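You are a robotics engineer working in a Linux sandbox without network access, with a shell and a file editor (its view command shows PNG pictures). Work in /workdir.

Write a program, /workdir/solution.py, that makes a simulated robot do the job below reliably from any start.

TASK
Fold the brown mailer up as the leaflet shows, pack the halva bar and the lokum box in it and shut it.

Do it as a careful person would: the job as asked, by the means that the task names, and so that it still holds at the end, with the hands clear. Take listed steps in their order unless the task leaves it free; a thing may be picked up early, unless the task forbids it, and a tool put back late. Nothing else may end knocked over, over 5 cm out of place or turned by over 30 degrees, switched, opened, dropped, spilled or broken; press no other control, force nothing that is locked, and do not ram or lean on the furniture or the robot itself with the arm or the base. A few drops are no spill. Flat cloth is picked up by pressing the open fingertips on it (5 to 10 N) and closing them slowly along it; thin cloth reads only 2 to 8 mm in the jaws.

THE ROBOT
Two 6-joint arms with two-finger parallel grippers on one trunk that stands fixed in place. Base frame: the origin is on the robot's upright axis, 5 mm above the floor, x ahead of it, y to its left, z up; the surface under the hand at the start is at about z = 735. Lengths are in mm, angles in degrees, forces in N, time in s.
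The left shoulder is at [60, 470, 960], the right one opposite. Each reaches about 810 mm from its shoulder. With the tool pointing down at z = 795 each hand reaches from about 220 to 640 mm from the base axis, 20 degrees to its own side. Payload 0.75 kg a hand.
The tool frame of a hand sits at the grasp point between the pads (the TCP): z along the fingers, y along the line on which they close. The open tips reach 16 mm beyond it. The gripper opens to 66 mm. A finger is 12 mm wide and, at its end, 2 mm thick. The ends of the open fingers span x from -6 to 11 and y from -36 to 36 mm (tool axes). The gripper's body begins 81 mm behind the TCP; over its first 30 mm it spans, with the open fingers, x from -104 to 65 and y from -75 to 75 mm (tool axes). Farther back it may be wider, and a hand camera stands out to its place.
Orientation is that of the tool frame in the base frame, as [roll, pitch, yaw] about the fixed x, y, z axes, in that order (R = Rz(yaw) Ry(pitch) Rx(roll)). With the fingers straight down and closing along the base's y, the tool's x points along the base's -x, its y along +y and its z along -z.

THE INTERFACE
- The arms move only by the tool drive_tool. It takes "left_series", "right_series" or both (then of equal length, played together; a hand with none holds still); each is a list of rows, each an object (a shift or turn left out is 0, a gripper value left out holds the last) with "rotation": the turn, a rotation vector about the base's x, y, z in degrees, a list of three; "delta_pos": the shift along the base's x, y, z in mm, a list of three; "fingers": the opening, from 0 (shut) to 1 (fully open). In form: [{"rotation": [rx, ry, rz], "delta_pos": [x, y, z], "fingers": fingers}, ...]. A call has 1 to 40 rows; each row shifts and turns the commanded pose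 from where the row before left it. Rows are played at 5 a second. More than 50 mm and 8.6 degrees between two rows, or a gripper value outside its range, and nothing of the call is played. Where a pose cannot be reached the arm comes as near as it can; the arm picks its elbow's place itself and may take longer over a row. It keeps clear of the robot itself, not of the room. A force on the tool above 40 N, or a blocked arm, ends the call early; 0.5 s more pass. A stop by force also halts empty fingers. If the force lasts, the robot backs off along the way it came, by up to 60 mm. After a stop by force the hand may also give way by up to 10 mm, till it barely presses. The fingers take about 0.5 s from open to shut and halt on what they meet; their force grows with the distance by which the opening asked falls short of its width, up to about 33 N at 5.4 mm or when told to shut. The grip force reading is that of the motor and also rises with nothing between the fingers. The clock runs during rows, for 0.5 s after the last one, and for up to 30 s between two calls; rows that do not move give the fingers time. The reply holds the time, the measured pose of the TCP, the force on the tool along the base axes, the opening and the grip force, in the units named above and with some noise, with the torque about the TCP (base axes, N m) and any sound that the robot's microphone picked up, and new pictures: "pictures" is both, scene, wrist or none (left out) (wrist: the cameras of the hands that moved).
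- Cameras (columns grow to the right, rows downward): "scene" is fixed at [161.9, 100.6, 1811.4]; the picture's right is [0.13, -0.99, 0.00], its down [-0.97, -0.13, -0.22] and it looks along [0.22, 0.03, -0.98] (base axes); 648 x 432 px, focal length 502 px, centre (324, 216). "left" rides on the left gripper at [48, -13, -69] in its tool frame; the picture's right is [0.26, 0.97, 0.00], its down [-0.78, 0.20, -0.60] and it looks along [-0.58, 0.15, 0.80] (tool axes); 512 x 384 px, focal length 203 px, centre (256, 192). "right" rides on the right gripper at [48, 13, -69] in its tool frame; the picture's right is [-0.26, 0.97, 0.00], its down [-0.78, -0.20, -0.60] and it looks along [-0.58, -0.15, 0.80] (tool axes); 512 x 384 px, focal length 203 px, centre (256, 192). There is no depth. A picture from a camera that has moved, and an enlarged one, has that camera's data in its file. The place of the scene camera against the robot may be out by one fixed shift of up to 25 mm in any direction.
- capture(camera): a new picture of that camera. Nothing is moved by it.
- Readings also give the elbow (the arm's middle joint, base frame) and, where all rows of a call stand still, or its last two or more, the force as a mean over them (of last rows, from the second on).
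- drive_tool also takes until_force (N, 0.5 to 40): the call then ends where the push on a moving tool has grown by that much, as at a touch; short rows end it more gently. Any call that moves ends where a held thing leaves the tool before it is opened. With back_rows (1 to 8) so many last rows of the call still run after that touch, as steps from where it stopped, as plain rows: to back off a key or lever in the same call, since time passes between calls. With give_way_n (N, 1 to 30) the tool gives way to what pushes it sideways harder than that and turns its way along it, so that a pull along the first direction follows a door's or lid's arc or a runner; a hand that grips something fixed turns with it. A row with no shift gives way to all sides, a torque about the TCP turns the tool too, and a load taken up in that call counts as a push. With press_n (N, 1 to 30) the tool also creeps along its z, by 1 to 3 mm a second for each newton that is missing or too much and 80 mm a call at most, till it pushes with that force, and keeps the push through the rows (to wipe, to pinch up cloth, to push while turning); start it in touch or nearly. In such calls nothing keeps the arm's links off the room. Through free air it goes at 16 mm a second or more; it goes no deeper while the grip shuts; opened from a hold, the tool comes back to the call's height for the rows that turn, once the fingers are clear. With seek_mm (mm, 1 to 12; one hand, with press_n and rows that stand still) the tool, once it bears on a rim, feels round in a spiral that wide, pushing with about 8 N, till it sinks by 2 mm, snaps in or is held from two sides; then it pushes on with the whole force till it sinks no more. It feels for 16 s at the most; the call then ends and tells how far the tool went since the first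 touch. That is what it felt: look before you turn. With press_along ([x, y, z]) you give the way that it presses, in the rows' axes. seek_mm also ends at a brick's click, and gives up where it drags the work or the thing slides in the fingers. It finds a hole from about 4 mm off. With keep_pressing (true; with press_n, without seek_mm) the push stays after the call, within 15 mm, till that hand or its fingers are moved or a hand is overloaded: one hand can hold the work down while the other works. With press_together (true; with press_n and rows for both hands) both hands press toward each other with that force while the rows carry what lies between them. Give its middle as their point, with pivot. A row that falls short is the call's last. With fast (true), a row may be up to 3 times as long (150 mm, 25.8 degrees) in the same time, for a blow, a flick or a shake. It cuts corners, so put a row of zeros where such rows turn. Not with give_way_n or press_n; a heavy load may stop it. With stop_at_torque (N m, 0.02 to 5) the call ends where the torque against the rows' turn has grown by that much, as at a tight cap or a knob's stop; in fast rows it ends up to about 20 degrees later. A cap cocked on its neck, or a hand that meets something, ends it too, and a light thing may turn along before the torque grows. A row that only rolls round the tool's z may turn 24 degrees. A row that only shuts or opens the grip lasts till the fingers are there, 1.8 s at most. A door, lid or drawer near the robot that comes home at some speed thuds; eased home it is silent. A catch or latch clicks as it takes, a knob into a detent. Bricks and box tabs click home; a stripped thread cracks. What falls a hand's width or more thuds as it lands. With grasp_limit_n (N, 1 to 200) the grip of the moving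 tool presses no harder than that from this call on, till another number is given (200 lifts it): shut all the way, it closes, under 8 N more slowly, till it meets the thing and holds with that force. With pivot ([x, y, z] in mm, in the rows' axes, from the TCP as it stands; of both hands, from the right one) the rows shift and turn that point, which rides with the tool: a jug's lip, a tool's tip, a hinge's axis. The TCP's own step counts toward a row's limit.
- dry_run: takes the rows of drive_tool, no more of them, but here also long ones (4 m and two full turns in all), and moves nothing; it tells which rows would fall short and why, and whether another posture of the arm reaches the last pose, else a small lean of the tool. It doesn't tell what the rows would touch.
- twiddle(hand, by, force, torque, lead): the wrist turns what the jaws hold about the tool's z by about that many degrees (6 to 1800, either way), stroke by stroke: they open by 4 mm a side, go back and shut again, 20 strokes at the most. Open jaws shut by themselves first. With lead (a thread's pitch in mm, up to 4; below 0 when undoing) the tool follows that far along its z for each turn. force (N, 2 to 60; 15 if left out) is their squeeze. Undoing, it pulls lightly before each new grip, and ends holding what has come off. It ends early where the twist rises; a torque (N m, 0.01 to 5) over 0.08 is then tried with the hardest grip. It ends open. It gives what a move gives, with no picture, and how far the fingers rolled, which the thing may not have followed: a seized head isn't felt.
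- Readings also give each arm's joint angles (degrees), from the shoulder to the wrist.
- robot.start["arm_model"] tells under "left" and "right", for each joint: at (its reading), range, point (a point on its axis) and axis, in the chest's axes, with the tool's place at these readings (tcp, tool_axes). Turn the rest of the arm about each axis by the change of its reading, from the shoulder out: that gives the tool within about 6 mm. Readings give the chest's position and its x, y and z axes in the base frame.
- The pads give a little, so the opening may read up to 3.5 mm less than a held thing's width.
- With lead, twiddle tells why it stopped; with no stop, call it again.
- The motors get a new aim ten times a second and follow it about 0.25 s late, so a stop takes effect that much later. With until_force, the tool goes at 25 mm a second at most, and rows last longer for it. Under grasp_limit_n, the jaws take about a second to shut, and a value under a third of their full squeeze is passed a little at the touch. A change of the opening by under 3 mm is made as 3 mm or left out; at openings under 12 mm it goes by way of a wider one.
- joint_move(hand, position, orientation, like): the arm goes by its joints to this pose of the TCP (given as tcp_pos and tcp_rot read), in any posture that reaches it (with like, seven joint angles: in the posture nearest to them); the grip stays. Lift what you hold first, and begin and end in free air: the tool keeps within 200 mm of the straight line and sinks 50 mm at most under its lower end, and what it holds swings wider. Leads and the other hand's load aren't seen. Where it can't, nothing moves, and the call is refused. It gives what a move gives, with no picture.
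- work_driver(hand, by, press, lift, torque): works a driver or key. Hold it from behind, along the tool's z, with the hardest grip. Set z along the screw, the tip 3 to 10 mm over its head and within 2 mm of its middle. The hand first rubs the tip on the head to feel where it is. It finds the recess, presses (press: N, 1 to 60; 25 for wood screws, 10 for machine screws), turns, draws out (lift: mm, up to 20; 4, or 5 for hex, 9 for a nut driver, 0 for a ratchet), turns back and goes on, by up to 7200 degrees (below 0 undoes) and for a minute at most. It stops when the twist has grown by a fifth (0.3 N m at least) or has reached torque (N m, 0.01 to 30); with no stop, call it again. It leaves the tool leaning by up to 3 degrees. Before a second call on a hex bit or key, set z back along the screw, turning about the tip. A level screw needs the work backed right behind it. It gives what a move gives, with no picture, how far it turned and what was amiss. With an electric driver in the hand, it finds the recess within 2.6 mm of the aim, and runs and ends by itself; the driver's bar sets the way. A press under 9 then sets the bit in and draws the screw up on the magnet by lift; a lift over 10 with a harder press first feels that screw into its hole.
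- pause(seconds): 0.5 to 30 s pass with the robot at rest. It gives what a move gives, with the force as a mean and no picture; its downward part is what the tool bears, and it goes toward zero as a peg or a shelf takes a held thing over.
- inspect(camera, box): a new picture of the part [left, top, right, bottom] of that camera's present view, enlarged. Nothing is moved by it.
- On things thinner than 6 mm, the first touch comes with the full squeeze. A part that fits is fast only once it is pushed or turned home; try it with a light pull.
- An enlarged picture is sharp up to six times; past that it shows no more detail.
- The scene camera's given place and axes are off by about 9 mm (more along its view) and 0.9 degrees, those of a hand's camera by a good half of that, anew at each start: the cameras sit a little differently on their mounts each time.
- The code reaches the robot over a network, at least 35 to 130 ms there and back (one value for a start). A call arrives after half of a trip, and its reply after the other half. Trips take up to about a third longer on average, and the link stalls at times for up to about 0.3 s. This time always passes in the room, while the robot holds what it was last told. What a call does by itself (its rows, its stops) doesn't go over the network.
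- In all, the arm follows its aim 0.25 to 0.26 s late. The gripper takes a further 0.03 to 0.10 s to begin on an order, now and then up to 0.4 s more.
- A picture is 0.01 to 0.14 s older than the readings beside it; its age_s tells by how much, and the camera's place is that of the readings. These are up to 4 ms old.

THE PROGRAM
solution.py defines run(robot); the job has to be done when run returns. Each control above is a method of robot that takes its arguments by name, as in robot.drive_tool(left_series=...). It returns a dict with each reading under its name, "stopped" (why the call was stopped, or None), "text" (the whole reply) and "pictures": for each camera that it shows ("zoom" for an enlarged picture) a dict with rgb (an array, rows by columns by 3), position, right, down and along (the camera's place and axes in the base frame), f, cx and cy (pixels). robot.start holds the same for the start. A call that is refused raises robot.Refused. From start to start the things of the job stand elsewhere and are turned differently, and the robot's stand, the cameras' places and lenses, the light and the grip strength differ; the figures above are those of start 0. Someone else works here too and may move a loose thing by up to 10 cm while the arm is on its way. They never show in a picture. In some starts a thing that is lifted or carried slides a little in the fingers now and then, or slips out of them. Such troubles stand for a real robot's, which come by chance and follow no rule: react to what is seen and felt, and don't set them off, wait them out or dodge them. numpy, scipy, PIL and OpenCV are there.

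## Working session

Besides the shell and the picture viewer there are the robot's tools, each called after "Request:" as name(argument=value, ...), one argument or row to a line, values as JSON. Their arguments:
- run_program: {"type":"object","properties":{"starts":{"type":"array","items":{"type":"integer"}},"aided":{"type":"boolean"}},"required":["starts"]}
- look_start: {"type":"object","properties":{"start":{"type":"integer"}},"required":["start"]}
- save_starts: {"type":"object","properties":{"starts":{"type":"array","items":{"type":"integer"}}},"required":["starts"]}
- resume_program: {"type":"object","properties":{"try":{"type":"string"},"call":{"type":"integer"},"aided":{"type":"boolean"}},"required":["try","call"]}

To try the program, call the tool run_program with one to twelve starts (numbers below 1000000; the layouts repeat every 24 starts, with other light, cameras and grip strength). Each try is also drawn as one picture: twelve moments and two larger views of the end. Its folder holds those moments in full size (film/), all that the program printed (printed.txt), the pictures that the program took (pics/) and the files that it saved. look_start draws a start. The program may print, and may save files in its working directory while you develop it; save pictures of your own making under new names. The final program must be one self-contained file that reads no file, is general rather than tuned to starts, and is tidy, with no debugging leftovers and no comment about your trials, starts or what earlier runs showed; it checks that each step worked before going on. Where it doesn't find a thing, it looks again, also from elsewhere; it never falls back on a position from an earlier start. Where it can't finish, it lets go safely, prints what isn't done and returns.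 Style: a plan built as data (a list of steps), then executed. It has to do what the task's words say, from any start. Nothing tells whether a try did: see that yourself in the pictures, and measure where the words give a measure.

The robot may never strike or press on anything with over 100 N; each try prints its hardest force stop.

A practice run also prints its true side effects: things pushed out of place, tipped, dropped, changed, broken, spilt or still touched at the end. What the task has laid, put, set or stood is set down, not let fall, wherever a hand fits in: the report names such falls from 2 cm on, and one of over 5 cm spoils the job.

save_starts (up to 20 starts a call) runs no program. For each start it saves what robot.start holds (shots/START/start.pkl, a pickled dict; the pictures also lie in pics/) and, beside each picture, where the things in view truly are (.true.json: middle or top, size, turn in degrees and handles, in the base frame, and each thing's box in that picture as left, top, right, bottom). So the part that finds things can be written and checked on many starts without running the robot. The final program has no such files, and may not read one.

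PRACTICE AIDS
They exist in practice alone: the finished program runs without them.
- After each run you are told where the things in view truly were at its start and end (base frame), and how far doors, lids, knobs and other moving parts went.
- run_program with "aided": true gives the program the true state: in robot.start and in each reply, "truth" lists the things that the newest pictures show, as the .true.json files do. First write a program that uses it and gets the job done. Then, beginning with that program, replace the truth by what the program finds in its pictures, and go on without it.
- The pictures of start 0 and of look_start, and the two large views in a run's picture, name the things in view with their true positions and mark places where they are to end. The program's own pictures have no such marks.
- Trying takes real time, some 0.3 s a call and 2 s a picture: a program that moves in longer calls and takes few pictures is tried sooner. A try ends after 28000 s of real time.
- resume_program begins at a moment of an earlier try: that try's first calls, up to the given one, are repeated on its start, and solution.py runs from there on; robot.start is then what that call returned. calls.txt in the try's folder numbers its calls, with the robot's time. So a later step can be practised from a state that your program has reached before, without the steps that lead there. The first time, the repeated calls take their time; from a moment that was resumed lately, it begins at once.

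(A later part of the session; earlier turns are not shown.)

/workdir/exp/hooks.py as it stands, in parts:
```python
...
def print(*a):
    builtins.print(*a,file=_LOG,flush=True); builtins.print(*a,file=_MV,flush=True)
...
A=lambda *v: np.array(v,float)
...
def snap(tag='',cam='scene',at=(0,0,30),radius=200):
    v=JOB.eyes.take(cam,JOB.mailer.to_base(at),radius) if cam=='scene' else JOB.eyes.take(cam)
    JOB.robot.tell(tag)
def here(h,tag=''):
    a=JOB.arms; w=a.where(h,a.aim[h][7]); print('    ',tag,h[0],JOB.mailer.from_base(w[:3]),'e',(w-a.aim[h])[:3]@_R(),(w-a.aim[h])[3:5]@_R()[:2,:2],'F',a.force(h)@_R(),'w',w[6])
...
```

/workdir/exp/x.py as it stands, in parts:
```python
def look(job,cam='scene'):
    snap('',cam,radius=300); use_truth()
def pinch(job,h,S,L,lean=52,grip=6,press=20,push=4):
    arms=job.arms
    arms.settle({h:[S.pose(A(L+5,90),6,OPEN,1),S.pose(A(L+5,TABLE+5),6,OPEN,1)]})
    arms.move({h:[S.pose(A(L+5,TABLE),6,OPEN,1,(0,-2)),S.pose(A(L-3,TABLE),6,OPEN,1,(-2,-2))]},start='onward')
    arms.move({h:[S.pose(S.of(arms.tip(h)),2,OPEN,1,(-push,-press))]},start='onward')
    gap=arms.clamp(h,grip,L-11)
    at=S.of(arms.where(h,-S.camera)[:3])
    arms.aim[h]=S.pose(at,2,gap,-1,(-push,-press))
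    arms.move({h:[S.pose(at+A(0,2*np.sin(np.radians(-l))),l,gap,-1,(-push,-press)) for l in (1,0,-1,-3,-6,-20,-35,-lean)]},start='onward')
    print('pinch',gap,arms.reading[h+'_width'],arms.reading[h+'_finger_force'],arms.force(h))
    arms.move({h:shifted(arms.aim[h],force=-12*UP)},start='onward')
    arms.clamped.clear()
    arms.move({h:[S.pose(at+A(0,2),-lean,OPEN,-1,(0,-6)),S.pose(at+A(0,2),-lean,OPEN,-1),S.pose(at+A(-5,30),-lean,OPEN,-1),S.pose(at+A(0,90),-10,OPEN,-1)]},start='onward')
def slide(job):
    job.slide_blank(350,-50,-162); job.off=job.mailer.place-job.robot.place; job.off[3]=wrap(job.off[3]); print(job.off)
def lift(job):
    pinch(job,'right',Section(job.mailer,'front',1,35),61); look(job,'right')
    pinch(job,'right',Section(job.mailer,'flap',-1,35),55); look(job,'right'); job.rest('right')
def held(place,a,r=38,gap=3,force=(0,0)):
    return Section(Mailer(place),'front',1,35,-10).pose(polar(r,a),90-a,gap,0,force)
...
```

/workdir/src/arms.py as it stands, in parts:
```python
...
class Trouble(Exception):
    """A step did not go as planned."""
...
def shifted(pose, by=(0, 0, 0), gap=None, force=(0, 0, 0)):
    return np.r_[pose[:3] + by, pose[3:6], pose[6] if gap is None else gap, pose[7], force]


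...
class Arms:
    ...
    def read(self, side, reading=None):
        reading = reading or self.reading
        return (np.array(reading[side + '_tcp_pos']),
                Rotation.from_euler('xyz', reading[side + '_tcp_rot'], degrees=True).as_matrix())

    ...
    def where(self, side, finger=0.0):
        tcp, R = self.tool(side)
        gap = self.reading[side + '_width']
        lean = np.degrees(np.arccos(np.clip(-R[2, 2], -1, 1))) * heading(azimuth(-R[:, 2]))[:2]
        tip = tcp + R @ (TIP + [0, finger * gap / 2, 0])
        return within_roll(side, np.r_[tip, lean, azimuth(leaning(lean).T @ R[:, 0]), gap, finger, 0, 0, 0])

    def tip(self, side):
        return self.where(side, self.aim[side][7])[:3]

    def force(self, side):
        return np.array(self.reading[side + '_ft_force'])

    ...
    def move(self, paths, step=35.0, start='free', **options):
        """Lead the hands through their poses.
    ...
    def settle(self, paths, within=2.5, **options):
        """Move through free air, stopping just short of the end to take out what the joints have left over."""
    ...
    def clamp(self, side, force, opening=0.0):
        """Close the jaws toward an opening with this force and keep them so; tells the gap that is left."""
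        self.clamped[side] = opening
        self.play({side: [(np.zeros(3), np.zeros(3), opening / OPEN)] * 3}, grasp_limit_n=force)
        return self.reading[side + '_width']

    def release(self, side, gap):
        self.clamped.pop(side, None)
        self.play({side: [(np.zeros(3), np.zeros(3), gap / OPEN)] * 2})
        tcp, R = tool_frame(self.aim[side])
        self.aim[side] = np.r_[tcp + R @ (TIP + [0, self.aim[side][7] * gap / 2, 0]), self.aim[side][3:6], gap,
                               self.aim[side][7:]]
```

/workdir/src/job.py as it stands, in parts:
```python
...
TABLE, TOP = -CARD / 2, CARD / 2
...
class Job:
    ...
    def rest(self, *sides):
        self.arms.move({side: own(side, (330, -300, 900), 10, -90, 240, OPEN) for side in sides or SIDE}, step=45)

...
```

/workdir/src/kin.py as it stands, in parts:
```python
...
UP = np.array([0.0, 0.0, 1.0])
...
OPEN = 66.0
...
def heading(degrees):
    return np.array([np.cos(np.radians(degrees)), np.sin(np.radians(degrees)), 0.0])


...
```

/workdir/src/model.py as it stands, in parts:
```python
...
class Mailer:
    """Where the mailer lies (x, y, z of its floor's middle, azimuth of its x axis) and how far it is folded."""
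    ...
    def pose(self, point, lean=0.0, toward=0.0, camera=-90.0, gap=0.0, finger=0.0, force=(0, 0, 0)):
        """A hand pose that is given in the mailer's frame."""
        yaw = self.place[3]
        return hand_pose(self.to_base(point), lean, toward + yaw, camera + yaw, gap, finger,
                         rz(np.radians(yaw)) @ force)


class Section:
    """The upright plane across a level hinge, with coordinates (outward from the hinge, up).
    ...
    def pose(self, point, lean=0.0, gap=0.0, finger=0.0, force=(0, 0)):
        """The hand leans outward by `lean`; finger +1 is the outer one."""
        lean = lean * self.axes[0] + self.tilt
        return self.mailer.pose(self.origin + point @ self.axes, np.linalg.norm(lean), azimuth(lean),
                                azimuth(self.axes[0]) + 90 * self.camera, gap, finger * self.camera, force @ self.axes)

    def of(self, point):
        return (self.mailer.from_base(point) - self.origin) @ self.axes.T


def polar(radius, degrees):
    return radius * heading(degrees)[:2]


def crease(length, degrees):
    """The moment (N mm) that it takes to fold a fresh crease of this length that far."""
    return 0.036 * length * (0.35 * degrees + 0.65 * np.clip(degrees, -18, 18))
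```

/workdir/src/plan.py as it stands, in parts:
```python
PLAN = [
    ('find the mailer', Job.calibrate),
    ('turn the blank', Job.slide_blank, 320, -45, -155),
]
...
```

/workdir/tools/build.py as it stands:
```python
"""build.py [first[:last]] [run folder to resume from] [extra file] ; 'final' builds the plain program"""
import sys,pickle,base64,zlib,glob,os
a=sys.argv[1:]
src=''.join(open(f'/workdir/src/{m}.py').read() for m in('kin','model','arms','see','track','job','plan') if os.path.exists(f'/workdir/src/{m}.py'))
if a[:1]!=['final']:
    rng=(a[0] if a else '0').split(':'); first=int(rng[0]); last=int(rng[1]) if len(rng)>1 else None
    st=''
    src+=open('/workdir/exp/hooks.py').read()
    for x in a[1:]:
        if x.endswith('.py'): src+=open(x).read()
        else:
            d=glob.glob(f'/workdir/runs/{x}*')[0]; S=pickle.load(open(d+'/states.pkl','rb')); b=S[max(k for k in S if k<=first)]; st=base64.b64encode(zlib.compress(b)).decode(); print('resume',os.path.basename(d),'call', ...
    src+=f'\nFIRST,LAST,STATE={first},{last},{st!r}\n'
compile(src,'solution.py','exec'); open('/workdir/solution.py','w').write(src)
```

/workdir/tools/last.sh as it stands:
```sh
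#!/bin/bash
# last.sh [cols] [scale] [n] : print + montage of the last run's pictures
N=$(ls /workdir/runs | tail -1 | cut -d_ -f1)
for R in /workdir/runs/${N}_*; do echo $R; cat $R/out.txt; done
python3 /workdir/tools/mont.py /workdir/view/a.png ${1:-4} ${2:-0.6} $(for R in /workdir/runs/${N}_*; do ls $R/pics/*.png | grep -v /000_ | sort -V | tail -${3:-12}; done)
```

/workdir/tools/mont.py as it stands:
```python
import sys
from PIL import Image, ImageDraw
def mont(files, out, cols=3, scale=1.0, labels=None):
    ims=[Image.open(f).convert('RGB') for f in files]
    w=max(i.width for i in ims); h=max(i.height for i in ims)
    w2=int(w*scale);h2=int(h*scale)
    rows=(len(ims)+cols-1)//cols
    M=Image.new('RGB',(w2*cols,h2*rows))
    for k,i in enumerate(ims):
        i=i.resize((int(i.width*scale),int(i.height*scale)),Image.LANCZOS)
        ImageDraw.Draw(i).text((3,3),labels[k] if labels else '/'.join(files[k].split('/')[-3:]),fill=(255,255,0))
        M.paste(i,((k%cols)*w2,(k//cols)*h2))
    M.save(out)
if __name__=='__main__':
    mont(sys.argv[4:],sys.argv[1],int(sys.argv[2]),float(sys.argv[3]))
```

```bash
cd /workdir && tools/last.sh 4 0.5 16
```

```text
/workdir/runs/040_start22
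== 2 probe (call 41, 77.6 s)
     down r [  32.4 -115.3   -2.4] e [-2.6  0.2 -0.2] [ 0.8 -0. ] F [-1.9 -3.2 10.1] w 60.1
inner [-3.6  0.6] 58.2
0 58.2 11.0 [-3.5  0.7] [-5.8 -6.2 13.7] [ 61.6 -18.5   3. ] [2.9, 0.0, 0.0, 0.0, 0.0]
-6 58.2 11.4 [-3.5  0.8] [-5.6 -6.9 14.3] [ 63.6 -16.1  -3. ] [8.7, 0.0, 0.0, 0.0, 0.0]
-14 58.2 11.3 [-4.1  1.2] [-7.3 -5.7 12.8] [ 66.6 -19.4 -10. ] [16.5, 0.0, 0.0, 0.0, 0.0]
-17 58.2 11.3 [-3.9  1.3] [-5.3 -7.  14.1] [ 63.  -25.5  -7. ] [19.6, 0.0, 0.0, 0.0, 0.0]
-20 58.2 11.3 [-4.2  1.5] [-7.9 -7.  13. ] [ 58.6 -20.5   3. ] [22.3, 0.0, 0.0, 0.0, 0.0]
-23 58.2 10.7 [-4.4  1.4] [-7.1 -6.9 12.5] [ 55.2 -28.8  -7. ] [25.3, 0.0, 0.0, 0.0, 0.0]
-27 57.5 9.3 [-4.3  1.9] [-6.5 -6.8 14. ] [ 50.6 -21.6  -1. ] [28.8, 0.0, 0.0, 0.1, 0.0]
-32 52.3 0.1 [-3.8  1.7] [-5.1 -4.2 10.6] [ 15.7 -17.2   6. ] [8.0, 0.0, 0.0, 0.1, 0.0]
67   TRUE  [ 351.  -77.  743. -156.]  front=8
== 3 probe (call 67, 105.7 s)
     down r [  33.8 -117.    -2. ] e [-1.2  0.2  0.3] [ 0.6 -0.4] F [-6.8 -9.2  9. ] w 56.9
inner [0.9 1. ] 56.3
0 56.4 10.2 [0.7 1.2] [-4.8 -7.2  8.5] [46.  -7.4  9. ] [11.1, 0.0, 0.0, 0.1, 0.0]
-6 56.3 10.9 [0.4 1.6] [-5.3 -7.   8.4] [ 45.5 -15.9  -3. ] [16.9, 0.0, 0.0, 0.1, 0.0]
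-14 56.3 10.3 [0.3 1.8] [-6.8 -6.4  6.8] [ 42.1 -11.1   5. ] [24.5, 0.0, 0.0, 0.1, 0.0]
-17 56.3 9.7 [0.2 1.9] [-6.5 -6.1  7.6] [ 50.3 -14.8   0. ] [27.6, 0.0, 0.0, 0.1, 0.0]
-20 56.3 10.5 [0.1 1.9] [-5.3 -5.3  8.7] [ 57.  -24.4 -21. ] [30.6, 0.0, 0.0, 0.1, 0.0]
-23 56.3 10.0 [0.1 2.3] [-5.1 -6.   9.4] [ 52.3 -29.9 -12. ] [33.4, 0.0, 0.0, 0.1, 0.0]
-27 56.3 9.9 [-0.   2.6] [-5.  -5.5  9.1] [ 48.5 -33.7 -12. ] [37.6, 0.0, 0.0, 0.1, 0.0]
-32 56.3 9.6 [-0.4  2.8] [-5.  -5.5  8.6] [ 43.  -31.2  -6. ] [41.9, 0.0, 0.0, 0.1, 0.0]
-40 56.2 9.4 [-0.5  3.1] [-1.  -2.1 15.2] [45.5 -6.1 -2. ] [50.3, 0.0, 0.0, 0.1, 0.0]
-50 56.2 9.5 [-1.4  3.3] [ 0.1 -0.2 18.5] [ 49.9 -25.6  -6. ] [60.2, 0.0, 0.0, 0.1, 0.0]
95   TRUE  [ 346.  -91.  768. -156.] tilt2 front=18 LbEa=0 LOu=1 RfEa=-13 ROu=-1
FAILED Trouble('done')
96   TRUE fail [ 346.  -91.  768. -156.] tilt2 front=18 LbEa=0 LOu=1 RfEa=-13 ROu=-1
end 96 132.9
```

```bash
cd /workdir
python3 - <<'EOF'
s=open('exp/x.py').read()
a=s.index('def pinch('); b=s.index('def slide(')
s=s[:a]+'''def pinch(job,h,name,camera,along,L,top=58,press=14):
  for _ in range(3):
    arms=job.arms; a=job.mailer[name]
    if a>22: return
    S=Section(job.mailer,name,camera,along); E=L*np.cos(np.radians(a)); g=E-2.5
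    arms.settle({h:[S.pose(A(E+5,90),6,g,1),S.pose(A(E+5,TABLE+5),6,g,1)]})
    arms.move({h:[S.pose(A(E+5,TABLE),6,g,1,(0,-2)),S.pose(A(E-3,TABLE),6,g,1,(-2,-2))]},start='onward')
    arms.move({h:[S.pose(S.of(arms.tip(h)),2.6,g,1,(0,-press))]},start='onward')
    gap=arms.clamp(h,12,E-11)
    at=S.of(arms.where(h,-S.camera)[:3])
    def P(l,gap=gap,f=press,up=0): return S.pose(at+A(0,up+2*np.sin(np.radians(-l))),l,gap,-1,(0,-f))
    arms.aim[h]=P(2.6)
    try: arms.move({h:[P(l) for l in (1,-1,-6,-20,a-top+6,a-top+3,a-top+3,a-30)]},start='onward')
    except Trouble: pass
    print('pinch',at,gap,arms.reading[h+'_width'],arms.reading[h+'_finger_force'],arms.force(h))
    arms.release(h,OPEN)
    arms.move({h:[P(a-28,OPEN,0),P(a-20,OPEN,0,12),P(0,OPEN,0,90)]},start='onward'); look(job,h)
'''+s[b:]
a=s.index('def lift('); b=s.index('def held(')
s=s[:a]+'''def lift(job):
    pinch(job,'right','front',1,35,61); pinch(job,'right','flap',-1,35,55); job.rest('right')
'''+s[b:]
open('exp/x.py','w').write(s)
EOF
python3 tools/build.py 2 037 exp/x.py
```

```text
resume 037_start22 call 40
```

Request:
resume_program(
  try="037_start22",
  call=40,
  aided=true,
)

```text
start 22: the program ran to its end; ended at 255 s after 93 calls; force stops 0; side effects: sweet box front is still touched; picture: runs/041_start22/film.png
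truly, at the start (base frame, mm): brown mailer middle [330.0, -123.0, 743.0], turned -112.0 degrees; halva bar middle [325.0, 365.0, 750.0], turned 23.0 degrees; brown mailer inside top [333.0, -125.0, 744.0], turned -112.0 degrees; lokum box middle [337.0, -503.0, 751.0], turned -94.0 degrees; brown mailer left outer wall middle [378.0, -4.0, 743.0], turned to -0.0 degrees (shut 90.0, open 0.0); brown mailer left wall top middle [391.0, 28.0, 743.0], turned to 0.0 degrees (shut 90.0, open 0.0); brown mailer left front ear middle [294.0, 22.0, 743.0], turned to -0.0 degrees (shut 90.0, open 0.0); brown mailer left inner wall middle [404.0, 59.0, 743.0], turned to 0.0 degrees (shut 90.0, open 0.0); brown mailer right lid wing middle [453.0, -292.0, 743.0], turned to 0.0 degrees (shut 90.0, open 0.0); brown mailer right back ear middle [365.0, -269.0, 743.0], turned to 0.0 degrees (shut 90.0, open 0.0); brown mailer left back ear middle [457.0, -44.0, 743.0], turned to 0.0 degrees (shut 90.0, open 0.0); brown mailer right outer wall middle [281.0, -242.0, 743.0], turned to -0.0 degrees (shut 90.0, open 0.0); brown mailer right wall top middle [268.0, -274.0, 743.0], turned to 0.0 degrees (shut 90.0, open 0.0); brown mailer lid middle [494.0, -190.0, 743.0], turned to -0.0 degrees (shut 90.0, open 0.0); brown mailer front wall middle [247.0, -89.0, 743.0], turned to 0.0 degrees (shut 90.0, open 0.0); brown mailer back wall middle [413.0, -157.0, 743.0], turned to -0.0 degrees (shut 90.0, open 0.0)
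truly, at the end (base frame, mm): brown mailer middle [347.0, -29.0, 743.0], turned -171.0 degrees; halva bar middle [325.0, 365.0, 750.0], turned 23.0 degrees; brown mailer inside top [347.0, -33.0, 745.0], turned -171.0 degrees; lokum box middle [337.0, -503.0, 751.0], turned -94.0 degrees; brown mailer front wall middle [337.0, 34.0, 774.0], turned to 81.0 degrees (shut 90.0, open 0.0); brown mailer right front ear middle [217.0, 15.0, 772.0], turned to -1.1 degrees (shut 90.0, open 0.0); brown mailer lid middle [375.0, -204.0, 743.0], turned to 0.2 degrees (shut 90.0, open 0.0); brown mailer right lid wing middle [267.0, -223.0, 743.0], turned to 0.1 degrees (shut 90.0, open 0.0); brown mailer right outer wall middle [219.0, -50.0, 743.0], turned to 0.1 degrees (shut 90.0, open 0.0); brown mailer tuck flap middle [389.0, -287.0, 743.0], turned to 0.0 degrees (shut 90.0, open 0.0); brown mailer back wall middle [361.0, -117.0, 743.0], turned to 0.2 degrees (shut 90.0, open 0.0); brown mailer left front ear middle [456.0, 54.0, 773.0], turned to -1.1 degrees (shut 90.0, open 0.0); brown mailer right wall top middle [186.0, -55.0, 743.0], turned to -0.0 degrees (shut 90.0, open 0.0); brown mailer right back ear middle [241.0, -135.0, 743.0], turned to 0.1 degrees (shut 90.0, open 0.0); brown mailer left outer wall middle [474.0, -8.0, 744.0], turned to 0.8 degrees (shut 90.0, open 0.0); brown mailer left lid wing middle [484.0, -187.0, 744.0], turned to 1.0 degrees (shut 90.0, open 0.0)
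truly, parts that move: brown mailer left outer wall turns from 90 (shut) to 0 (open) degrees: -0 at the start, -0 to 1.7 on the way, 0.8 at the end; brown mailer left wall top turns from 90 (shut) to 0 (open) degrees: 0 at the start, 0 to 0 on the way, -0 at the end; brown mailer left front ear turns from 90 (shut) to 0 (open) degrees: -0 at the start, -10.8 to -0 on the way, -1.1 at the end; brown mailer left inner wall turns from 90 (shut) to 0 (open) degrees: 0 at the start, 0 to 0 on the way, 0 at the end; brown mailer right lid wing turns from 90 (shut) to 0 (open) degrees: 0 at the start, 0 to 0.1 on the way, 0.1 at the end; brown mailer right back ear turns from 90 (shut) to 0 (open) degrees: 0 at the start, 0 to 0.1 on the way, 0.1 at the end; brown mailer left back ear turns from 90 (shut) to 0 (open) degrees: 0 at the start, 0 to 0.8 on the way, 0.8 at the end; brown mailer right outer wall turns from 90 (shut) to 0 (open) degrees: -0 at the start, -0.1 to 0.1 on the way, 0.1 at the end
```

```bash
cd /workdir && tools/last.sh 4 0.5 16
```

```text
/workdir/runs/041_start22
== 2 lift (call 41, 77.6 s)
pinch [2.5 0.8] 56.9 50.6 0.1 [-1.2 -5.1 10.6]
51   TRUE  [ 352.  -62.  743. -157.]  front=3
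pinch [-0.4  0.7] 58.4 55.6 11.3 [-4.4 -4.4 17.4]
60   TRUE  [ 354.  -64.  743. -157.]  front=21
   ! 66 ['stopped in row 9 (right hand): the held thing left the tool; the commanded pose is now the measured one']
pinch [-0.2  0.7] 46.7 45.6 1.4 [-1.1 -1.2  1.3]
69   TRUE  [ 357.  -69.  743. -157.]  front=33
pinch [10.3  1.8] 45.1 43.9 0.0 [3.6 2.5 8.7]
78   TRUE  [ 354.  -67.  743. -156.]  front=32
pinch [9.2 2. ] 46.5 42.6 0.1 [3.1 2.3 8.2]
87   TRUE  [ 353.  -66.  743. -156.]  front=32
pinch [9.5 1.8] 46.1 42.6 0.1 [2.2 2.7 9.1]
96   TRUE  [ 354.  -64.  743. -156.]  front=32
== 3 front (call 97, 200.6 s)
98   TRUE  [ 354.  -64.  743. -156.]  front=32
     grip l [ 35.3 -87.9  22.9] e [0.3 1.9 0.5] [-0.3 -0.4] F [ 0.8 -5.1  4. ] w 2.3
      l [ 35.1 -24.3  23.2] e [0.1 1.8 4.2] [-0.3 -1.1] F [  5.3 -11.6  14. ] w 3.0
103   TRUE folded [ 347.  163.  743. -174.]  front=142 LfEa=-11 RfEa=-11
      l [ 36.4 -64.5  37.4] e [ 1.4 -0.2 -0.2] [-0.3  0.1] F [  4.2 -11.1   1.3] w 2.0
105   TRUE carried [ 348.  -29.  743. -171.]  front=82 LfEa=-1 RfEa=-1
== 4 back (call 105, 219.7 s)
106   TRUE  [ 348.  -29.  743. -171.]  front=82 LfEa=-1 RfEa=-1
     grip r [ 32.2 252.1  14.3] e [-2.8 -1.3 -0.4] [0.3 0.1] F [3.5 0.7 2.7] w 0.0
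      r [ 39.1 211.5 102.8] e [ 4.1 -9.5 -2. ] [-1.2  0.5] F [ 0.4  1.6 -6.2] w 0.0
      l [ 39.9 -57.1  38.5] e [7.4 6.9 0.9] [-0.3 -1. ] F [ 3.6 -6.   0.6] w 2.0
111   TRUE (30, 5.5) [ 344.  -37.  745. -171.] tilt1 front=81 LfEa=-1 RfEa=-1
      r [ 40.3 139.  169.4] e [ 5.3 -9.3 -3.8] [-1.1  0.8] F [-0.2  0.9 -4.7] w 0.0
      l [ 39.  -55.9  38.5] e [6.6 8.  0.9] [-0.2 -1.3] F [ 0.1 -0.4  0.2] w 2.0
113   TRUE (60, 4.5) [ 345.  -39.  745. -171.] tilt1 front=80 LfEa=-1 RfEa=-1
      r [ 43.2  20.  194.2] e [  8.2 -10.3  -4.5] [-0.7  0.8] F [ 6.1  9.5 -1.6] w 0.0
      l [ 39.  -55.9  38.5] e [6.6 8.  0.9] [-0.2 -1.3] F [0.4 0.  0.8] w 2.0
115   TRUE (95, 4.2) [ 345.  -39.  745. -171.] tilt1 front=80 LfEa=-1 RfEa=-1
      r [ 35.1 185.3 150.7] e [ 0.1 -1.3 -2.7] [-0.4 -0.1] F [-1.1 -0.4  3.3] w 0.0
      l [ 39.7 -59.7  38.2] e [7.2 4.3 0.6] [-0.4 -0.3] F [ 1.  -0.9  1.4] w 2.0
117   TRUE (50, 0) [ 343.  -35.  744. -171.] tilt1 front=81 LfEa=-1 RfEa=-1
120   TRUE free [ 343.  -35.  744. -171.] tilt1 front=81 LfEa=-1 RfEa=-1
== 5 over (call 120, 239.9 s)
121   TRUE  [ 343.  -35.  744. -171.] tilt1 front=81 LfEa=-1 RfEa=-1
      r [ 34.1 102.   45. ] e [-0.9 -1.   2. ] [0.3 0.1] F [4.7 3.2 4.6] w 0.0
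123   TRUE under [ 343.  -35.  744. -171.] tilt1 front=81 LfEa=-1 RfEa=-1
      r [39.6 58.6 54.6] e [ 4.6 -8.9  3.2] [-0.7  0.7] F [ 1.1  1.3 -5. ] w 0.0
125   TRUE 85 [ 344.  -38.  745. -171.] tilt1 front=80 back=0 LfEa=-1 RfEa=-1
      r [42.3 33.5 46.3] e [ 7.3 -7.1 -2.5] [-0.8  0.3] F [ 0.7  0.9 -5.7] w 0.0
127   TRUE 115 [ 344.  -34.  744. -170.] tilt1 front=55 LfEa=-1 LbEa=1 LOu=1 RfEa=-1
      r [43.  19.5 30.8] e [ 8.  -2.2 -5.7] [-0.9 -0.2] F [4.9 6.5 1.9] w 0.0
129   TRUE 140 [ 347.  -32.  746. -169.] tilt2 front=37 LfEa=-1 LbEa=1 LOu=2 RfEa=-1
      r [44.  15.3 20.4] e [ 9.   0.4 -7.6] [-1.  -0.3] F [5.5 5.3 2.4] w 0.0
131   TRUE 152 [ 347.  -31.  748. -169.] tilt3 front=36 LfEa=-1 LbEa=1 LOu=2 RfEa=-1
133   TRUE free [ 347.  -29.  743. -171.]  front=81 LfEa=-1 LbEa=1 LWi=1 LOu=1 RfEa=-1
end 133 254.9
```

```bash
cd /workdir && python3 - <<'EOF'
s=open('exp/x.py').read()
a=s.index('def pinch('); b=s.index('def slide(')
s=s[:a]+'''def pinch(job,h,name,camera,along,L,top=58,press=14):
  for _ in range(4):
    arms=job.arms; a=job.mailer[name]
    if a>22: return
    S=Section(job.mailer,name,camera,along); E=L*np.cos(np.radians(a)); g=min(OPEN,E+7)
    arms.settle({h:[S.pose(A(E+4,90),2.6,g,1),S.pose(A(E+4,TABLE+5),2.6,g,1)]})
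    arms.move({h:[S.pose(A(E+4,TABLE),2.6,g,1),S.pose(A(E+3,TABLE),2.6,g,1,(0,-press))]},start='onward')
    gap=arms.clamp(h,20,E-6); ff=arms.reading[h+'_finger_force']
    at=S.of(arms.where(h,-S.camera)[:3]); out=S.of(arms.where(h,S.camera)[:3])
    def P(l,gap=gap,f=press,up=0): return S.pose(at+A(0,up+2*np.sin(np.radians(-l))),l,gap,-1,(0,-f))
    arms.aim[h]=P(2.6)
    try:
        arms.move({h:[P(l) for l in (1,-1,-6,-20,a-top+3)]},start='onward'); snap('top',h)
        print('pinch',at,out,gap,ff,arms.reading[h+'_width'],arms.reading[h+'_finger_force'],arms.force(h))
        arms.move({h:P(a-35)},start='onward')
    except Trouble: pass
    arms.release(h,OPEN)
    arms.move({h:[P(a-30,OPEN,0),P(a-20,OPEN,0,12),P(0,OPEN,0,90)]},start='onward'); look(job,h)
  raise Trouble('flat')
'''+s[b:]
open('exp/x.py','w').write(s)
open('exp/y.py','w').write(s+'''
def probe(job):
    job.arms.release('left',40); job.arms.move({'left':shifted(job.arms.aim['left'],60*UP)}); look(job,'left'); job.rest('left')
    pinch(job,'right','flap',-1,35,55)
PLAN[6:]=[('probe',probe)]
''')
EOF
python3 tools/build.py 6 041 exp/y.py
```

```text
resume 041_start22 call 133
```

Request:
resume_program(
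  try="041_start22",
  call=133,
  aided=true,
)

```text
start 22: the program ran to its end; ended at 286 s after 15 calls; force stops 0; side effects: none; picture: runs/042_start22/film.png
truly, at the start (base frame, mm): brown mailer middle [330.0, -123.0, 743.0], turned -112.0 degrees; halva bar middle [325.0, 365.0, 750.0], turned 23.0 degrees; brown mailer inside top [333.0, -125.0, 744.0], turned -112.0 degrees; lokum box middle [337.0, -503.0, 751.0], turned -94.0 degrees; brown mailer left outer wall middle [378.0, -4.0, 743.0], turned to -0.0 degrees (shut 90.0, open 0.0); brown mailer left wall top middle [391.0, 28.0, 743.0], turned to 0.0 degrees (shut 90.0, open 0.0); brown mailer left front ear middle [294.0, 22.0, 743.0], turned to -0.0 degrees (shut 90.0, open 0.0); brown mailer left inner wall middle [404.0, 59.0, 743.0], turned to 0.0 degrees (shut 90.0, open 0.0); brown mailer right lid wing middle [453.0, -292.0, 743.0], turned to 0.0 degrees (shut 90.0, open 0.0); brown mailer right back ear middle [365.0, -269.0, 743.0], turned to 0.0 degrees (shut 90.0, open 0.0); brown mailer left back ear middle [457.0, -44.0, 743.0], turned to 0.0 degrees (shut 90.0, open 0.0); brown mailer right outer wall middle [281.0, -242.0, 743.0], turned to -0.0 degrees (shut 90.0, open 0.0); brown mailer right wall top middle [268.0, -274.0, 743.0], turned to 0.0 degrees (shut 90.0, open 0.0); brown mailer lid middle [494.0, -190.0, 743.0], turned to -0.0 degrees (shut 90.0, open 0.0); brown mailer front wall middle [247.0, -89.0, 743.0], turned to 0.0 degrees (shut 90.0, open 0.0); brown mailer back wall middle [413.0, -157.0, 743.0], turned to -0.0 degrees (shut 90.0, open 0.0)
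truly, at the end (base frame, mm): brown mailer middle [347.0, -29.0, 743.0], turned -171.0 degrees; halva bar middle [325.0, 365.0, 750.0], turned 23.0 degrees; brown mailer inside top [348.0, -33.0, 744.0], turned -171.0 degrees; lokum box middle [337.0, -503.0, 751.0], turned -94.0 degrees; brown mailer tuck flap middle [389.0, -285.0, 755.0], turned to 26.0 degrees (shut 90.0, open 0.0); brown mailer lid middle [375.0, -204.0, 743.0], turned to -0.0 degrees (shut 90.0, open 0.0); brown mailer right lid wing middle [267.0, -223.0, 743.0], turned to 0.1 degrees (shut 90.0, open 0.0); brown mailer left lid wing middle [484.0, -188.0, 743.0], turned to 1.0 degrees (shut 90.0, open 0.0); brown mailer back wall middle [361.0, -118.0, 743.0], turned to -0.0 degrees (shut 90.0, open 0.0); brown mailer right back ear middle [242.0, -136.0, 743.0], turned to 0.1 degrees (shut 90.0, open 0.0); brown mailer left back ear middle [481.0, -97.0, 743.0], turned to 1.2 degrees (shut 90.0, open 0.0); brown mailer front wall middle [336.0, 37.0, 772.0], turned to 74.3 degrees (shut 90.0, open 0.0); brown mailer right outer wall middle [220.0, -50.0, 743.0], turned to 0.0 degrees (shut 90.0, open 0.0); brown mailer left front ear middle [456.0, 57.0, 771.0], turned to -1.1 degrees (shut 90.0, open 0.0); brown mailer right wall top middle [186.0, -55.0, 743.0], turned to -0.0 degrees (shut 90.0, open 0.0); brown mailer right inner wall middle [153.0, -61.0, 743.0], turned to 0.0 degrees (shut 90.0, open 0.0)
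truly, parts that move: brown mailer left outer wall turns from 90 (shut) to 0 (open) degrees: -0 at the start, -0 to 1.7 on the way, 0.4 at the end; brown mailer left wall top turns from 90 (shut) to 0 (open) degrees: 0 at the start, 0 to 0 on the way, -0 at the end; brown mailer left front ear turns from 90 (shut) to 0 (open) degrees: -0 at the start, -10.8 to -0 on the way, -1.1 at the end; brown mailer left inner wall turns from 90 (shut) to 0 (open) degrees: 0 at the start, 0 to 0 on the way, 0 at the end; brown mailer right lid wing turns from 90 (shut) to 0 (open) degrees: 0 at the start, 0 to 0.1 on the way, 0.1 at the end; brown mailer right back ear turns from 90 (shut) to 0 (open) degrees: 0 at the start, 0 to 0.1 on the way, 0.1 at the end; brown mailer left back ear turns from 90 (shut) to 0 (open) degrees: 0 at the start, 0 to 1.2 on the way, 1.2 at the end; brown mailer right outer wall turns from 90 (shut) to 0 (open) degrees: -0 at the start, -0.1 to 0.1 on the way, 0 at the end
```

```bash
cd /workdir && tools/last.sh 4 0.5 16
```

```text
/workdir/runs/042_start22
== 6 probe (call 134, 255.0 s)
137   TRUE  [ 347.  -29.  743. -171.]  front=74 LfEa=-1 LbEa=1 LWi=1 LOu=1 RfEa=-1
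144   TRUE top [ 347.  -30.  743. -171.]  front=74 flap=56 LfEa=-1 LbEa=1 LWi=1 LOu=0 RfEa=-1
pinch [2.2 1.1] [55.5 -1.3] 53.4 14.9 51.7 13.7 [-2.2 -7.4 19.3]
148   TRUE  [ 347.  -29.  743. -171.]  front=74 flap=26 LfEa=-1 LbEa=1 LWi=1 LOu=0 RfEa=-1
end 148 285.9
```

```bash
cd /workdir
cat exp/x.py > exp/y.py; cat >> exp/y.py <<'EOF'
def regrip(job):
    arms,m=job.arms,job.mailer; h='left'
    arms.settle({h:[held(m.place,80,120,30),held(m.place,80,38,30)]}); arms.aim[h][6]=arms.clamp(h,33); here(h,'grip')
PLAN[6:]=[None,('regrip',regrip),('back',back),('over',over)]
PLAN[6]=PLAN[7]
EOF
python3 tools/build.py 7 042 exp/y.py
```

```text
resume 042_start22 call 148
```

Request:
resume_program(
  try="042_start22",
  call=148,
  aided=true,
)

```text
start 22: the program ran to its end; ended at 328 s after 32 calls; force stops 0; side effects: sweet box front is still touched; picture: runs/043_start22/film.png
truly, at the start (base frame, mm): brown mailer middle [330.0, -123.0, 743.0], turned -112.0 degrees; halva bar middle [325.0, 365.0, 750.0], turned 23.0 degrees; brown mailer inside top [333.0, -125.0, 744.0], turned -112.0 degrees; lokum box middle [337.0, -503.0, 751.0], turned -94.0 degrees; brown mailer left outer wall middle [378.0, -4.0, 743.0], turned to -0.0 degrees (shut 90.0, open 0.0); brown mailer left wall top middle [391.0, 28.0, 743.0], turned to 0.0 degrees (shut 90.0, open 0.0); brown mailer left front ear middle [294.0, 22.0, 743.0], turned to -0.0 degrees (shut 90.0, open 0.0); brown mailer left inner wall middle [404.0, 59.0, 743.0], turned to 0.0 degrees (shut 90.0, open 0.0); brown mailer right lid wing middle [453.0, -292.0, 743.0], turned to 0.0 degrees (shut 90.0, open 0.0); brown mailer right back ear middle [365.0, -269.0, 743.0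], turned to 0.0 degrees (shut 90.0, open 0.0); brown mailer left back ear middle [457.0, -44.0, 743.0], turned to 0.0 degrees (shut 90.0, open 0.0); brown mailer right outer wall middle [281.0, -242.0, 743.0], turned to -0.0 degrees (shut 90.0, open 0.0); brown mailer right wall top middle [268.0, -274.0, 743.0], turned to 0.0 degrees (shut 90.0, open 0.0); brown mailer lid middle [494.0, -190.0, 743.0], turned to -0.0 degrees (shut 90.0, open 0.0); brown mailer front wall middle [247.0, -89.0, 743.0], turned to 0.0 degrees (shut 90.0, open 0.0); brown mailer back wall middle [413.0, -157.0, 743.0], turned to -0.0 degrees (shut 90.0, open 0.0)
truly, at the end (base frame, mm): brown mailer middle [351.0, -33.0, 745.0], turned -170.0 degrees; halva bar middle [325.0, 365.0, 750.0], turned 23.0 degrees; brown mailer inside top [351.0, -37.0, 746.0], turned -170.0 degrees; lokum box middle [337.0, -503.0, 751.0], turned -94.0 degrees; brown mailer front wall middle [339.0, 30.0, 774.0], turned to 80.4 degrees (shut 90.0, open 0.0); brown mailer lid middle [364.0, -126.0, 857.0], turned to 9.4 degrees (shut 90.0, open 0.0); brown mailer right front ear middle [220.0, 10.0, 771.0], turned to -1.1 degrees (shut 90.0, open 0.0); brown mailer tuck flap middle [366.0, -145.0, 939.0], turned to -1.6 degrees (shut 90.0, open 0.0); brown mailer right lid wing middle [257.0, -145.0, 856.0], turned to 0.1 degrees (shut 90.0, open 0.0); brown mailer right outer wall middle [223.0, -55.0, 743.0], turned to 1.1 degrees (shut 90.0, open 0.0); brown mailer back wall middle [362.0, -102.0, 773.0], turned to 68.2 degrees (shut 90.0, open 0.0); brown mailer left front ear middle [458.0, 51.0, 776.0], turned to -1.1 degrees (shut 90.0, open 0.0); brown mailer right wall top middle [190.0, -61.0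, 743.0], turned to 0.0 degrees (shut 90.0, open 0.0); brown mailer left lid wing middle [472.0, -107.0, 860.0], turned to 1.0 degrees (shut 90.0, open 0.0); brown mailer right back ear middle [243.0, -123.0, 769.0], turned to -1.3 degrees (shut 90.0, open 0.0); brown mailer left outer wall middle [478.0, -11.0, 747.0], turned to 0.8 degrees (shut 90.0, open 0.0)
truly, parts that move: brown mailer left outer wall turns from 90 (shut) to 0 (open) degrees: -0 at the start, -0 to 1.3 on the way, 0.8 at the end; brown mailer left wall top turns from 90 (shut) to 0 (open) degrees: 0 at the start, 0 to 0 on the way, 0 at the end; brown mailer left front ear turns from 90 (shut) to 0 (open) degrees: -0 at the start, -1.1 to -0 on the way, -1.1 at the end; brown mailer left inner wall turns from 90 (shut) to 0 (open) degrees: 0 at the start, 0 to 0 on the way, 0 at the end; brown mailer right lid wing turns from 90 (shut) to 0 (open) degrees: 0 at the start, 0 to 0.1 on the way, 0.1 at the end; brown mailer right back ear turns from 90 (shut) to 0 (open) degrees: 0 at the start, -1.8 to 0.1 on the way, -1.3 at the end; brown mailer left back ear turns from 90 (shut) to 0 (open) degrees: 0 at the start, -1.5 to 1.2 on the way, -1.5 at the end; brown mailer right outer wall turns from 90 (shut) to 0 (open) degrees: -0 at the start, -0 to 1.2 on the way, 1.1 at the end
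```

```bash
cd /workdir && tools/last.sh 4 0.5 12
```

```text
/workdir/runs/043_start22
== 7 regrip (call 149, 286.1 s)
     grip l [ 35.3 -62.9  38.2] e [0.3 2.7 0.8] [ 0.4 -0.2] F [ 3.8 -7.8  2.9] w 2.0
== 8 back (call 152, 292.8 s)
153   TRUE  [ 348.  -32.  743. -170.]  front=79 flap=26 LfEa=-1 LbEa=1 LWi=1 RfEa=-1
     grip r [ 36.8 251.9  13.7] e [ 1.8 -1.5 -1.1] [-0.1  0.4] F [ 1.3 -1.3  3.9] w 2.0
      r [ 37.  224.5 102.8] e [ 2.   3.5 -2. ] [0.2 0.2] F [ 1.2  9.4 -3.5] w 2.0
      l [ 34.6 -66.   38.3] e [0.3 3.3 0.9] [ 0.2 -0.4] F [  3.9 -15.6   3.3] w 2.0
158   TRUE (30, 5.5) [ 348.  -30.  744. -170.] tilt2 front=84 back=18 lid=15 flap=10 LfEa=-1 LbEa=1 LWi=1 RfEa=-1
      r [ 37.8 145.8 172.1] e [ 2.8 -2.5 -1.1] [0.1 0.9] F [-0.1  5.7 -1.9] w 2.0
      l [ 34.6 -64.3  38.7] e [0.3 5.  1.3] [ 0.1 -0.9] F [ 0.5 -5.2  0.9] w 2.0
160   TRUE (60, 4.5) [ 349.  -32.  743. -170.]  front=81 back=45 lid=28 flap=-14 LfEa=-1 LbEa=1 LWi=1 RfEa=-1
      r [ 42.8  24.6 194.5] e [ 7.8 -5.7 -4.2] [-0.5  1. ] F [ 6.7 11.  -0.6] w 2.0
      l [ 37.9 -63.4  38.9] e [3.6 5.9 1.5] [ 0.1 -0.7] F [ 2.8 -9.3  0.3] w 2.0
162   TRUE (95, 4.2) [ 345.  -36.  745. -171.] tilt2 front=82 back=84 lid=25 flap=-17 LfEa=-1 LbEa=1 LWi=1 RfEa=-1
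      r [ 36.9 185.5 151.3] e [ 1.9 -1.  -2.1] [-0.2 -0. ] F [-0.2 -0.6  3.1] w 2.0
      l [ 35.3 -65.4  38.2] e [1.  3.9 0.8] [ 0.2 -0.5] F [ 3.7 -7.8  2.8] w 2.0
164   TRUE (50, 0) [ 348.  -33.  743. -169.]  front=79 back=41 lid=13 flap=-2 LfEa=-1 LbEa=1 LWi=1 RfEa=-1
167   TRUE free [ 348.  -33.  743. -170.]  front=79 back=36 lid=12 flap=-2 LfEa=-1 LbEa=1 LWi=1 RfEa=-1
== 9 over (call 167, 312.9 s)
168   TRUE  [ 348.  -33.  743. -170.]  front=79 back=36 lid=12 flap=-2 LfEa=-1 LbEa=1 LWi=1 RfEa=-1
      r [ 32.3 102.   45.2] e [-2.7 -1.   2.2] [ 0.3 -0. ] F [2.9 2.5 3. ] w 0.0
170   TRUE under [ 348.  -33.  743. -170.]  front=79 back=50 lid=13 flap=-2 LfEa=-1 LbEa=1 LWi=1 RfEa=-1
      r [35.1 64.9 52.5] e [ 0.1 -2.6  1. ] [-0.2  0.5] F [ 1.8  3.4 -5.5] w 0.0
172   TRUE 85 [ 350.  -31.  757. -171.] tilt14 front=96 back=57 lid=11 flap=-2 LfEa=-1 LbEa=1 LWi=1 RfEa=-1 ROu=1
      r [29.9 50.1 45.5] e [-5.1  9.5 -3.3] [ 0.5 -0.3] F [ 1.2 12.  -2.4] w 0.0
174   TRUE 115 [ 351.  -28.  758. -170.] tilt15 front=72 back=88 lid=11 flap=-2 LfEa=-1 LbEa=1 LWi=1 LOu=1 RfEa=-1 RTo=-1
      r [26.7 40.5 28.5] e [-8.3 18.8 -8. ] [-0.  -1.4] F [ 6.9 18.   4.9] w 0.0
176   TRUE 140 [ 352.  -27.  751. -170.] tilt8 front=47 back=130 lid=9 flap=-2 LfEa=-1 LWi=1 LOu=1 RfEa=-1 RbEa=-1 ROu=1 RTo=-1
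      r [26.2 39.9 16.8] e [ -8.8  24.9 -11.2] [-0.4 -1.7] F [ 6.5 17.8  4.4] w 0.0
178   TRUE 152 [ 353.  -27.  744. -169.] tilt1 front=36 back=136 lid=9 flap=-2 LfEa=-1 LbEa=-2 LWi=1 LOu=1 RfEa=-1 RbEa=-2 ROu=1 RTo=-1
180   TRUE free [ 351.  -33.  745. -170.] tilt1 front=80 back=68 lid=9 flap=-2 LfEa=-1 LbEa=-2 LWi=1 LOu=1 RfEa=-1 RbEa=-1 ROu=1
end 180 327.9
```

View /workdir/view/a.png

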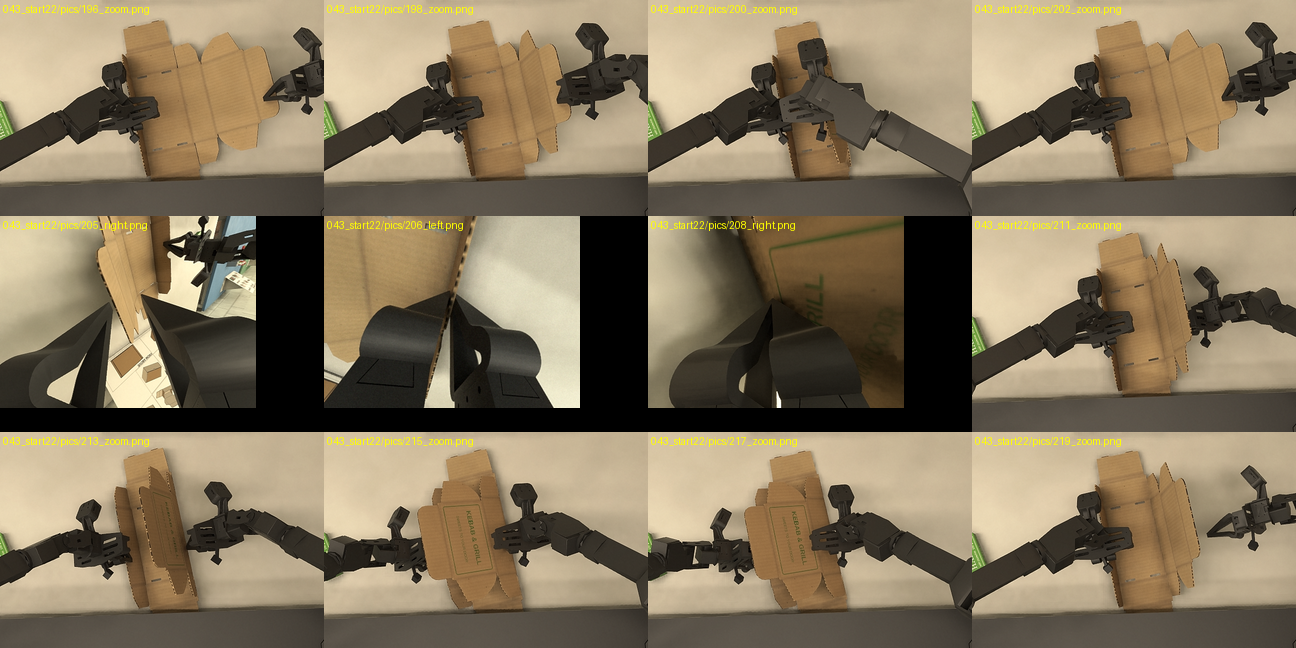

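```bash
cd /workdir
python3 - <<'EOF'
s=open('exp/x.py').read()
a=s.index('def held(')
s=s[:a]+'''def wall(place): return Section(Mailer(place),'front',1,35,-10)
def held(place,a,r=38,gap=3,force=(0,0)):
    return wall(place).pose(polar(r,a),90-a,gap,0,force)
def front(job):
    look(job); assert job.mailer['front']>20; arms,m=job.arms,job.mailer; h='left'; z=m.place[2]
    arms.settle({h:[shifted(held(m.place,36,90,44),60*UP),held(m.place,36,80,44),held(m.place,36,42,30)]})
    arms.aim[h][6]=arms.clamp(h,33); here(h,'grip')
    p0,p1,p2=m.place.copy(),A(345,150,z,-172),A(345,-30,z,-172)
    arms.move({h:[held(p0+(p1-p0)*k,a,42,force=(0,-f)) for k,a,f in ((0,45,2),(.25,60,3),(.5,75,3),(.75,90,4),(1,105,4),(1,120,4),(1,140,4))]},start='onward'); m.place=p1; here(h); snap('folded',h)
    arms.clamped.clear(); S=wall(p1)
    def P(t,f,gap=14): return S.pose(polar(42,t)+polar(1.5,t-90),-48,gap,1,(0,-f))
    arms.move({h:[P(142,8,10),P(152,11),P(163,14)]},start='onward',step=12); here(h); snap('pressed',h)
    arms.move({h:[P(152,9),P(140,7),held(p1,132,40,8,(0,-4))]},start='onward',step=12); arms.aim[h][6]=arms.clamp(h,33); snap('regrip',h)
    arms.move({h:[held(p1+(p2-p1)*k,a,40,force=(0,-f)) for k,a,f in ((0,120,3),(.2,100,2),(.5,88,1),(1,86,0))]},start='onward'); m.place=p2; here(h); snap('carried')
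    job.p2=p2.copy()
def back(job):
    look(job); arms,m=job.arms,job.mailer; h='right'; r=24
    S=Section(m,'flap',-1,35)
    arms.settle({h:[S.pose(A(70,110),52,44),S.pose(polar(75,36),52,44),S.pose(polar(r,38),52,24)]})
    arms.aim[h][6]=arms.clamp(h,33); here(h,'grip')
    S=Section(m,'back',-1,35); L=arms.aim['left']
    def P(t,H):
        b=np.interp(t,(0,15,30,60),(36,12,-6,-20))
        return S.pose(polar(177,t)+polar(r,t+b)-A(H*2.5*np.sin(np.radians(t))**2,0),90-t-b,3,0,(-H,0))
    inward=heading(m.place[3]+90)
    for ts in (((8,0),(18,1),(30,2)),((45,3),(60,4)),((78,4.3),(98,4.2)),((78,2.6),(62,1.3),(50,0))):
        arms.move({h:[P(*t) for t in ts],'left':[shifted(L,force=t[1]*inward) for t in ts]},start='onward'); snap(str(ts[-1]),h)
    arms.release(h,40); arms.move({h:S.pose(polar(260,47),52,40)}); snap('free',h)
def over(job):
    look(job,'left'); arms,m=job.arms,job.mailer; h='right'
    S=Section(m,'back',-1,35)
    def F(t,k): return k*polar(min(crease(190,t),6.8*(t-44))/60,t+105)
    def P(t,k=1): return S.pose(polar(np.interp(t,(90,140),(76,62)),t)+polar(4,t-90),np.interp(t,(70,100,160),(70,50,15)),0,0,F(t,k))
    def Q(t,k=1): return held(job.p2,np.interp(t,(90,135,150),(90,38,33)),40,force=(F(t,k)[0],0))
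    arms.move({h:[S.pose(A(190,90),66),S.pose(A(120,56),70),S.pose(A(56,56),70)]}); snap('under',h)
    for ts in ((60,72,85),(100,115),(128,140),(152,164)):
        arms.move({h:[P(t) for t in ts],'left':[Q(t) for t in ts]},start='onward',step=12); here(h); snap(str(ts[-1]),radius=260)
    ts=(145,125,100,75)
    arms.move({h:[P(t,max(0,(t-85)/75)) for t in ts]+[S.pose(A(100,100),60)],'left':[Q(t,max(0,(t-85)/75)) for t in ts]},start='onward',step=12); snap('free',radius=260)
    job.rest(h)
def carry(job):
    arms,m=job.arms,job.mailer; h='left'; p2=job.p2; p3=A(355,0,p2[2],-90)
    arms.move({h:[held(p2+(p3-p2)*k,88,40) for k in np.linspace(.2,1,5)]},start='onward'); m.place=p3
    arms.release(h,30); arms.move({h:held(p3,88,120,30)}); job.rest(h); look(job)
PLAN[1:]=[('slide',slide),('lift',lift),('lift',lift),('front',front),('back',back),('over',over),('carry',carry)]
'''
open('exp/x.py','w').write(s)
EOF
python3 tools/build.py 3 041 exp/x.py
```

```text
resume 041_start22 call 97
```

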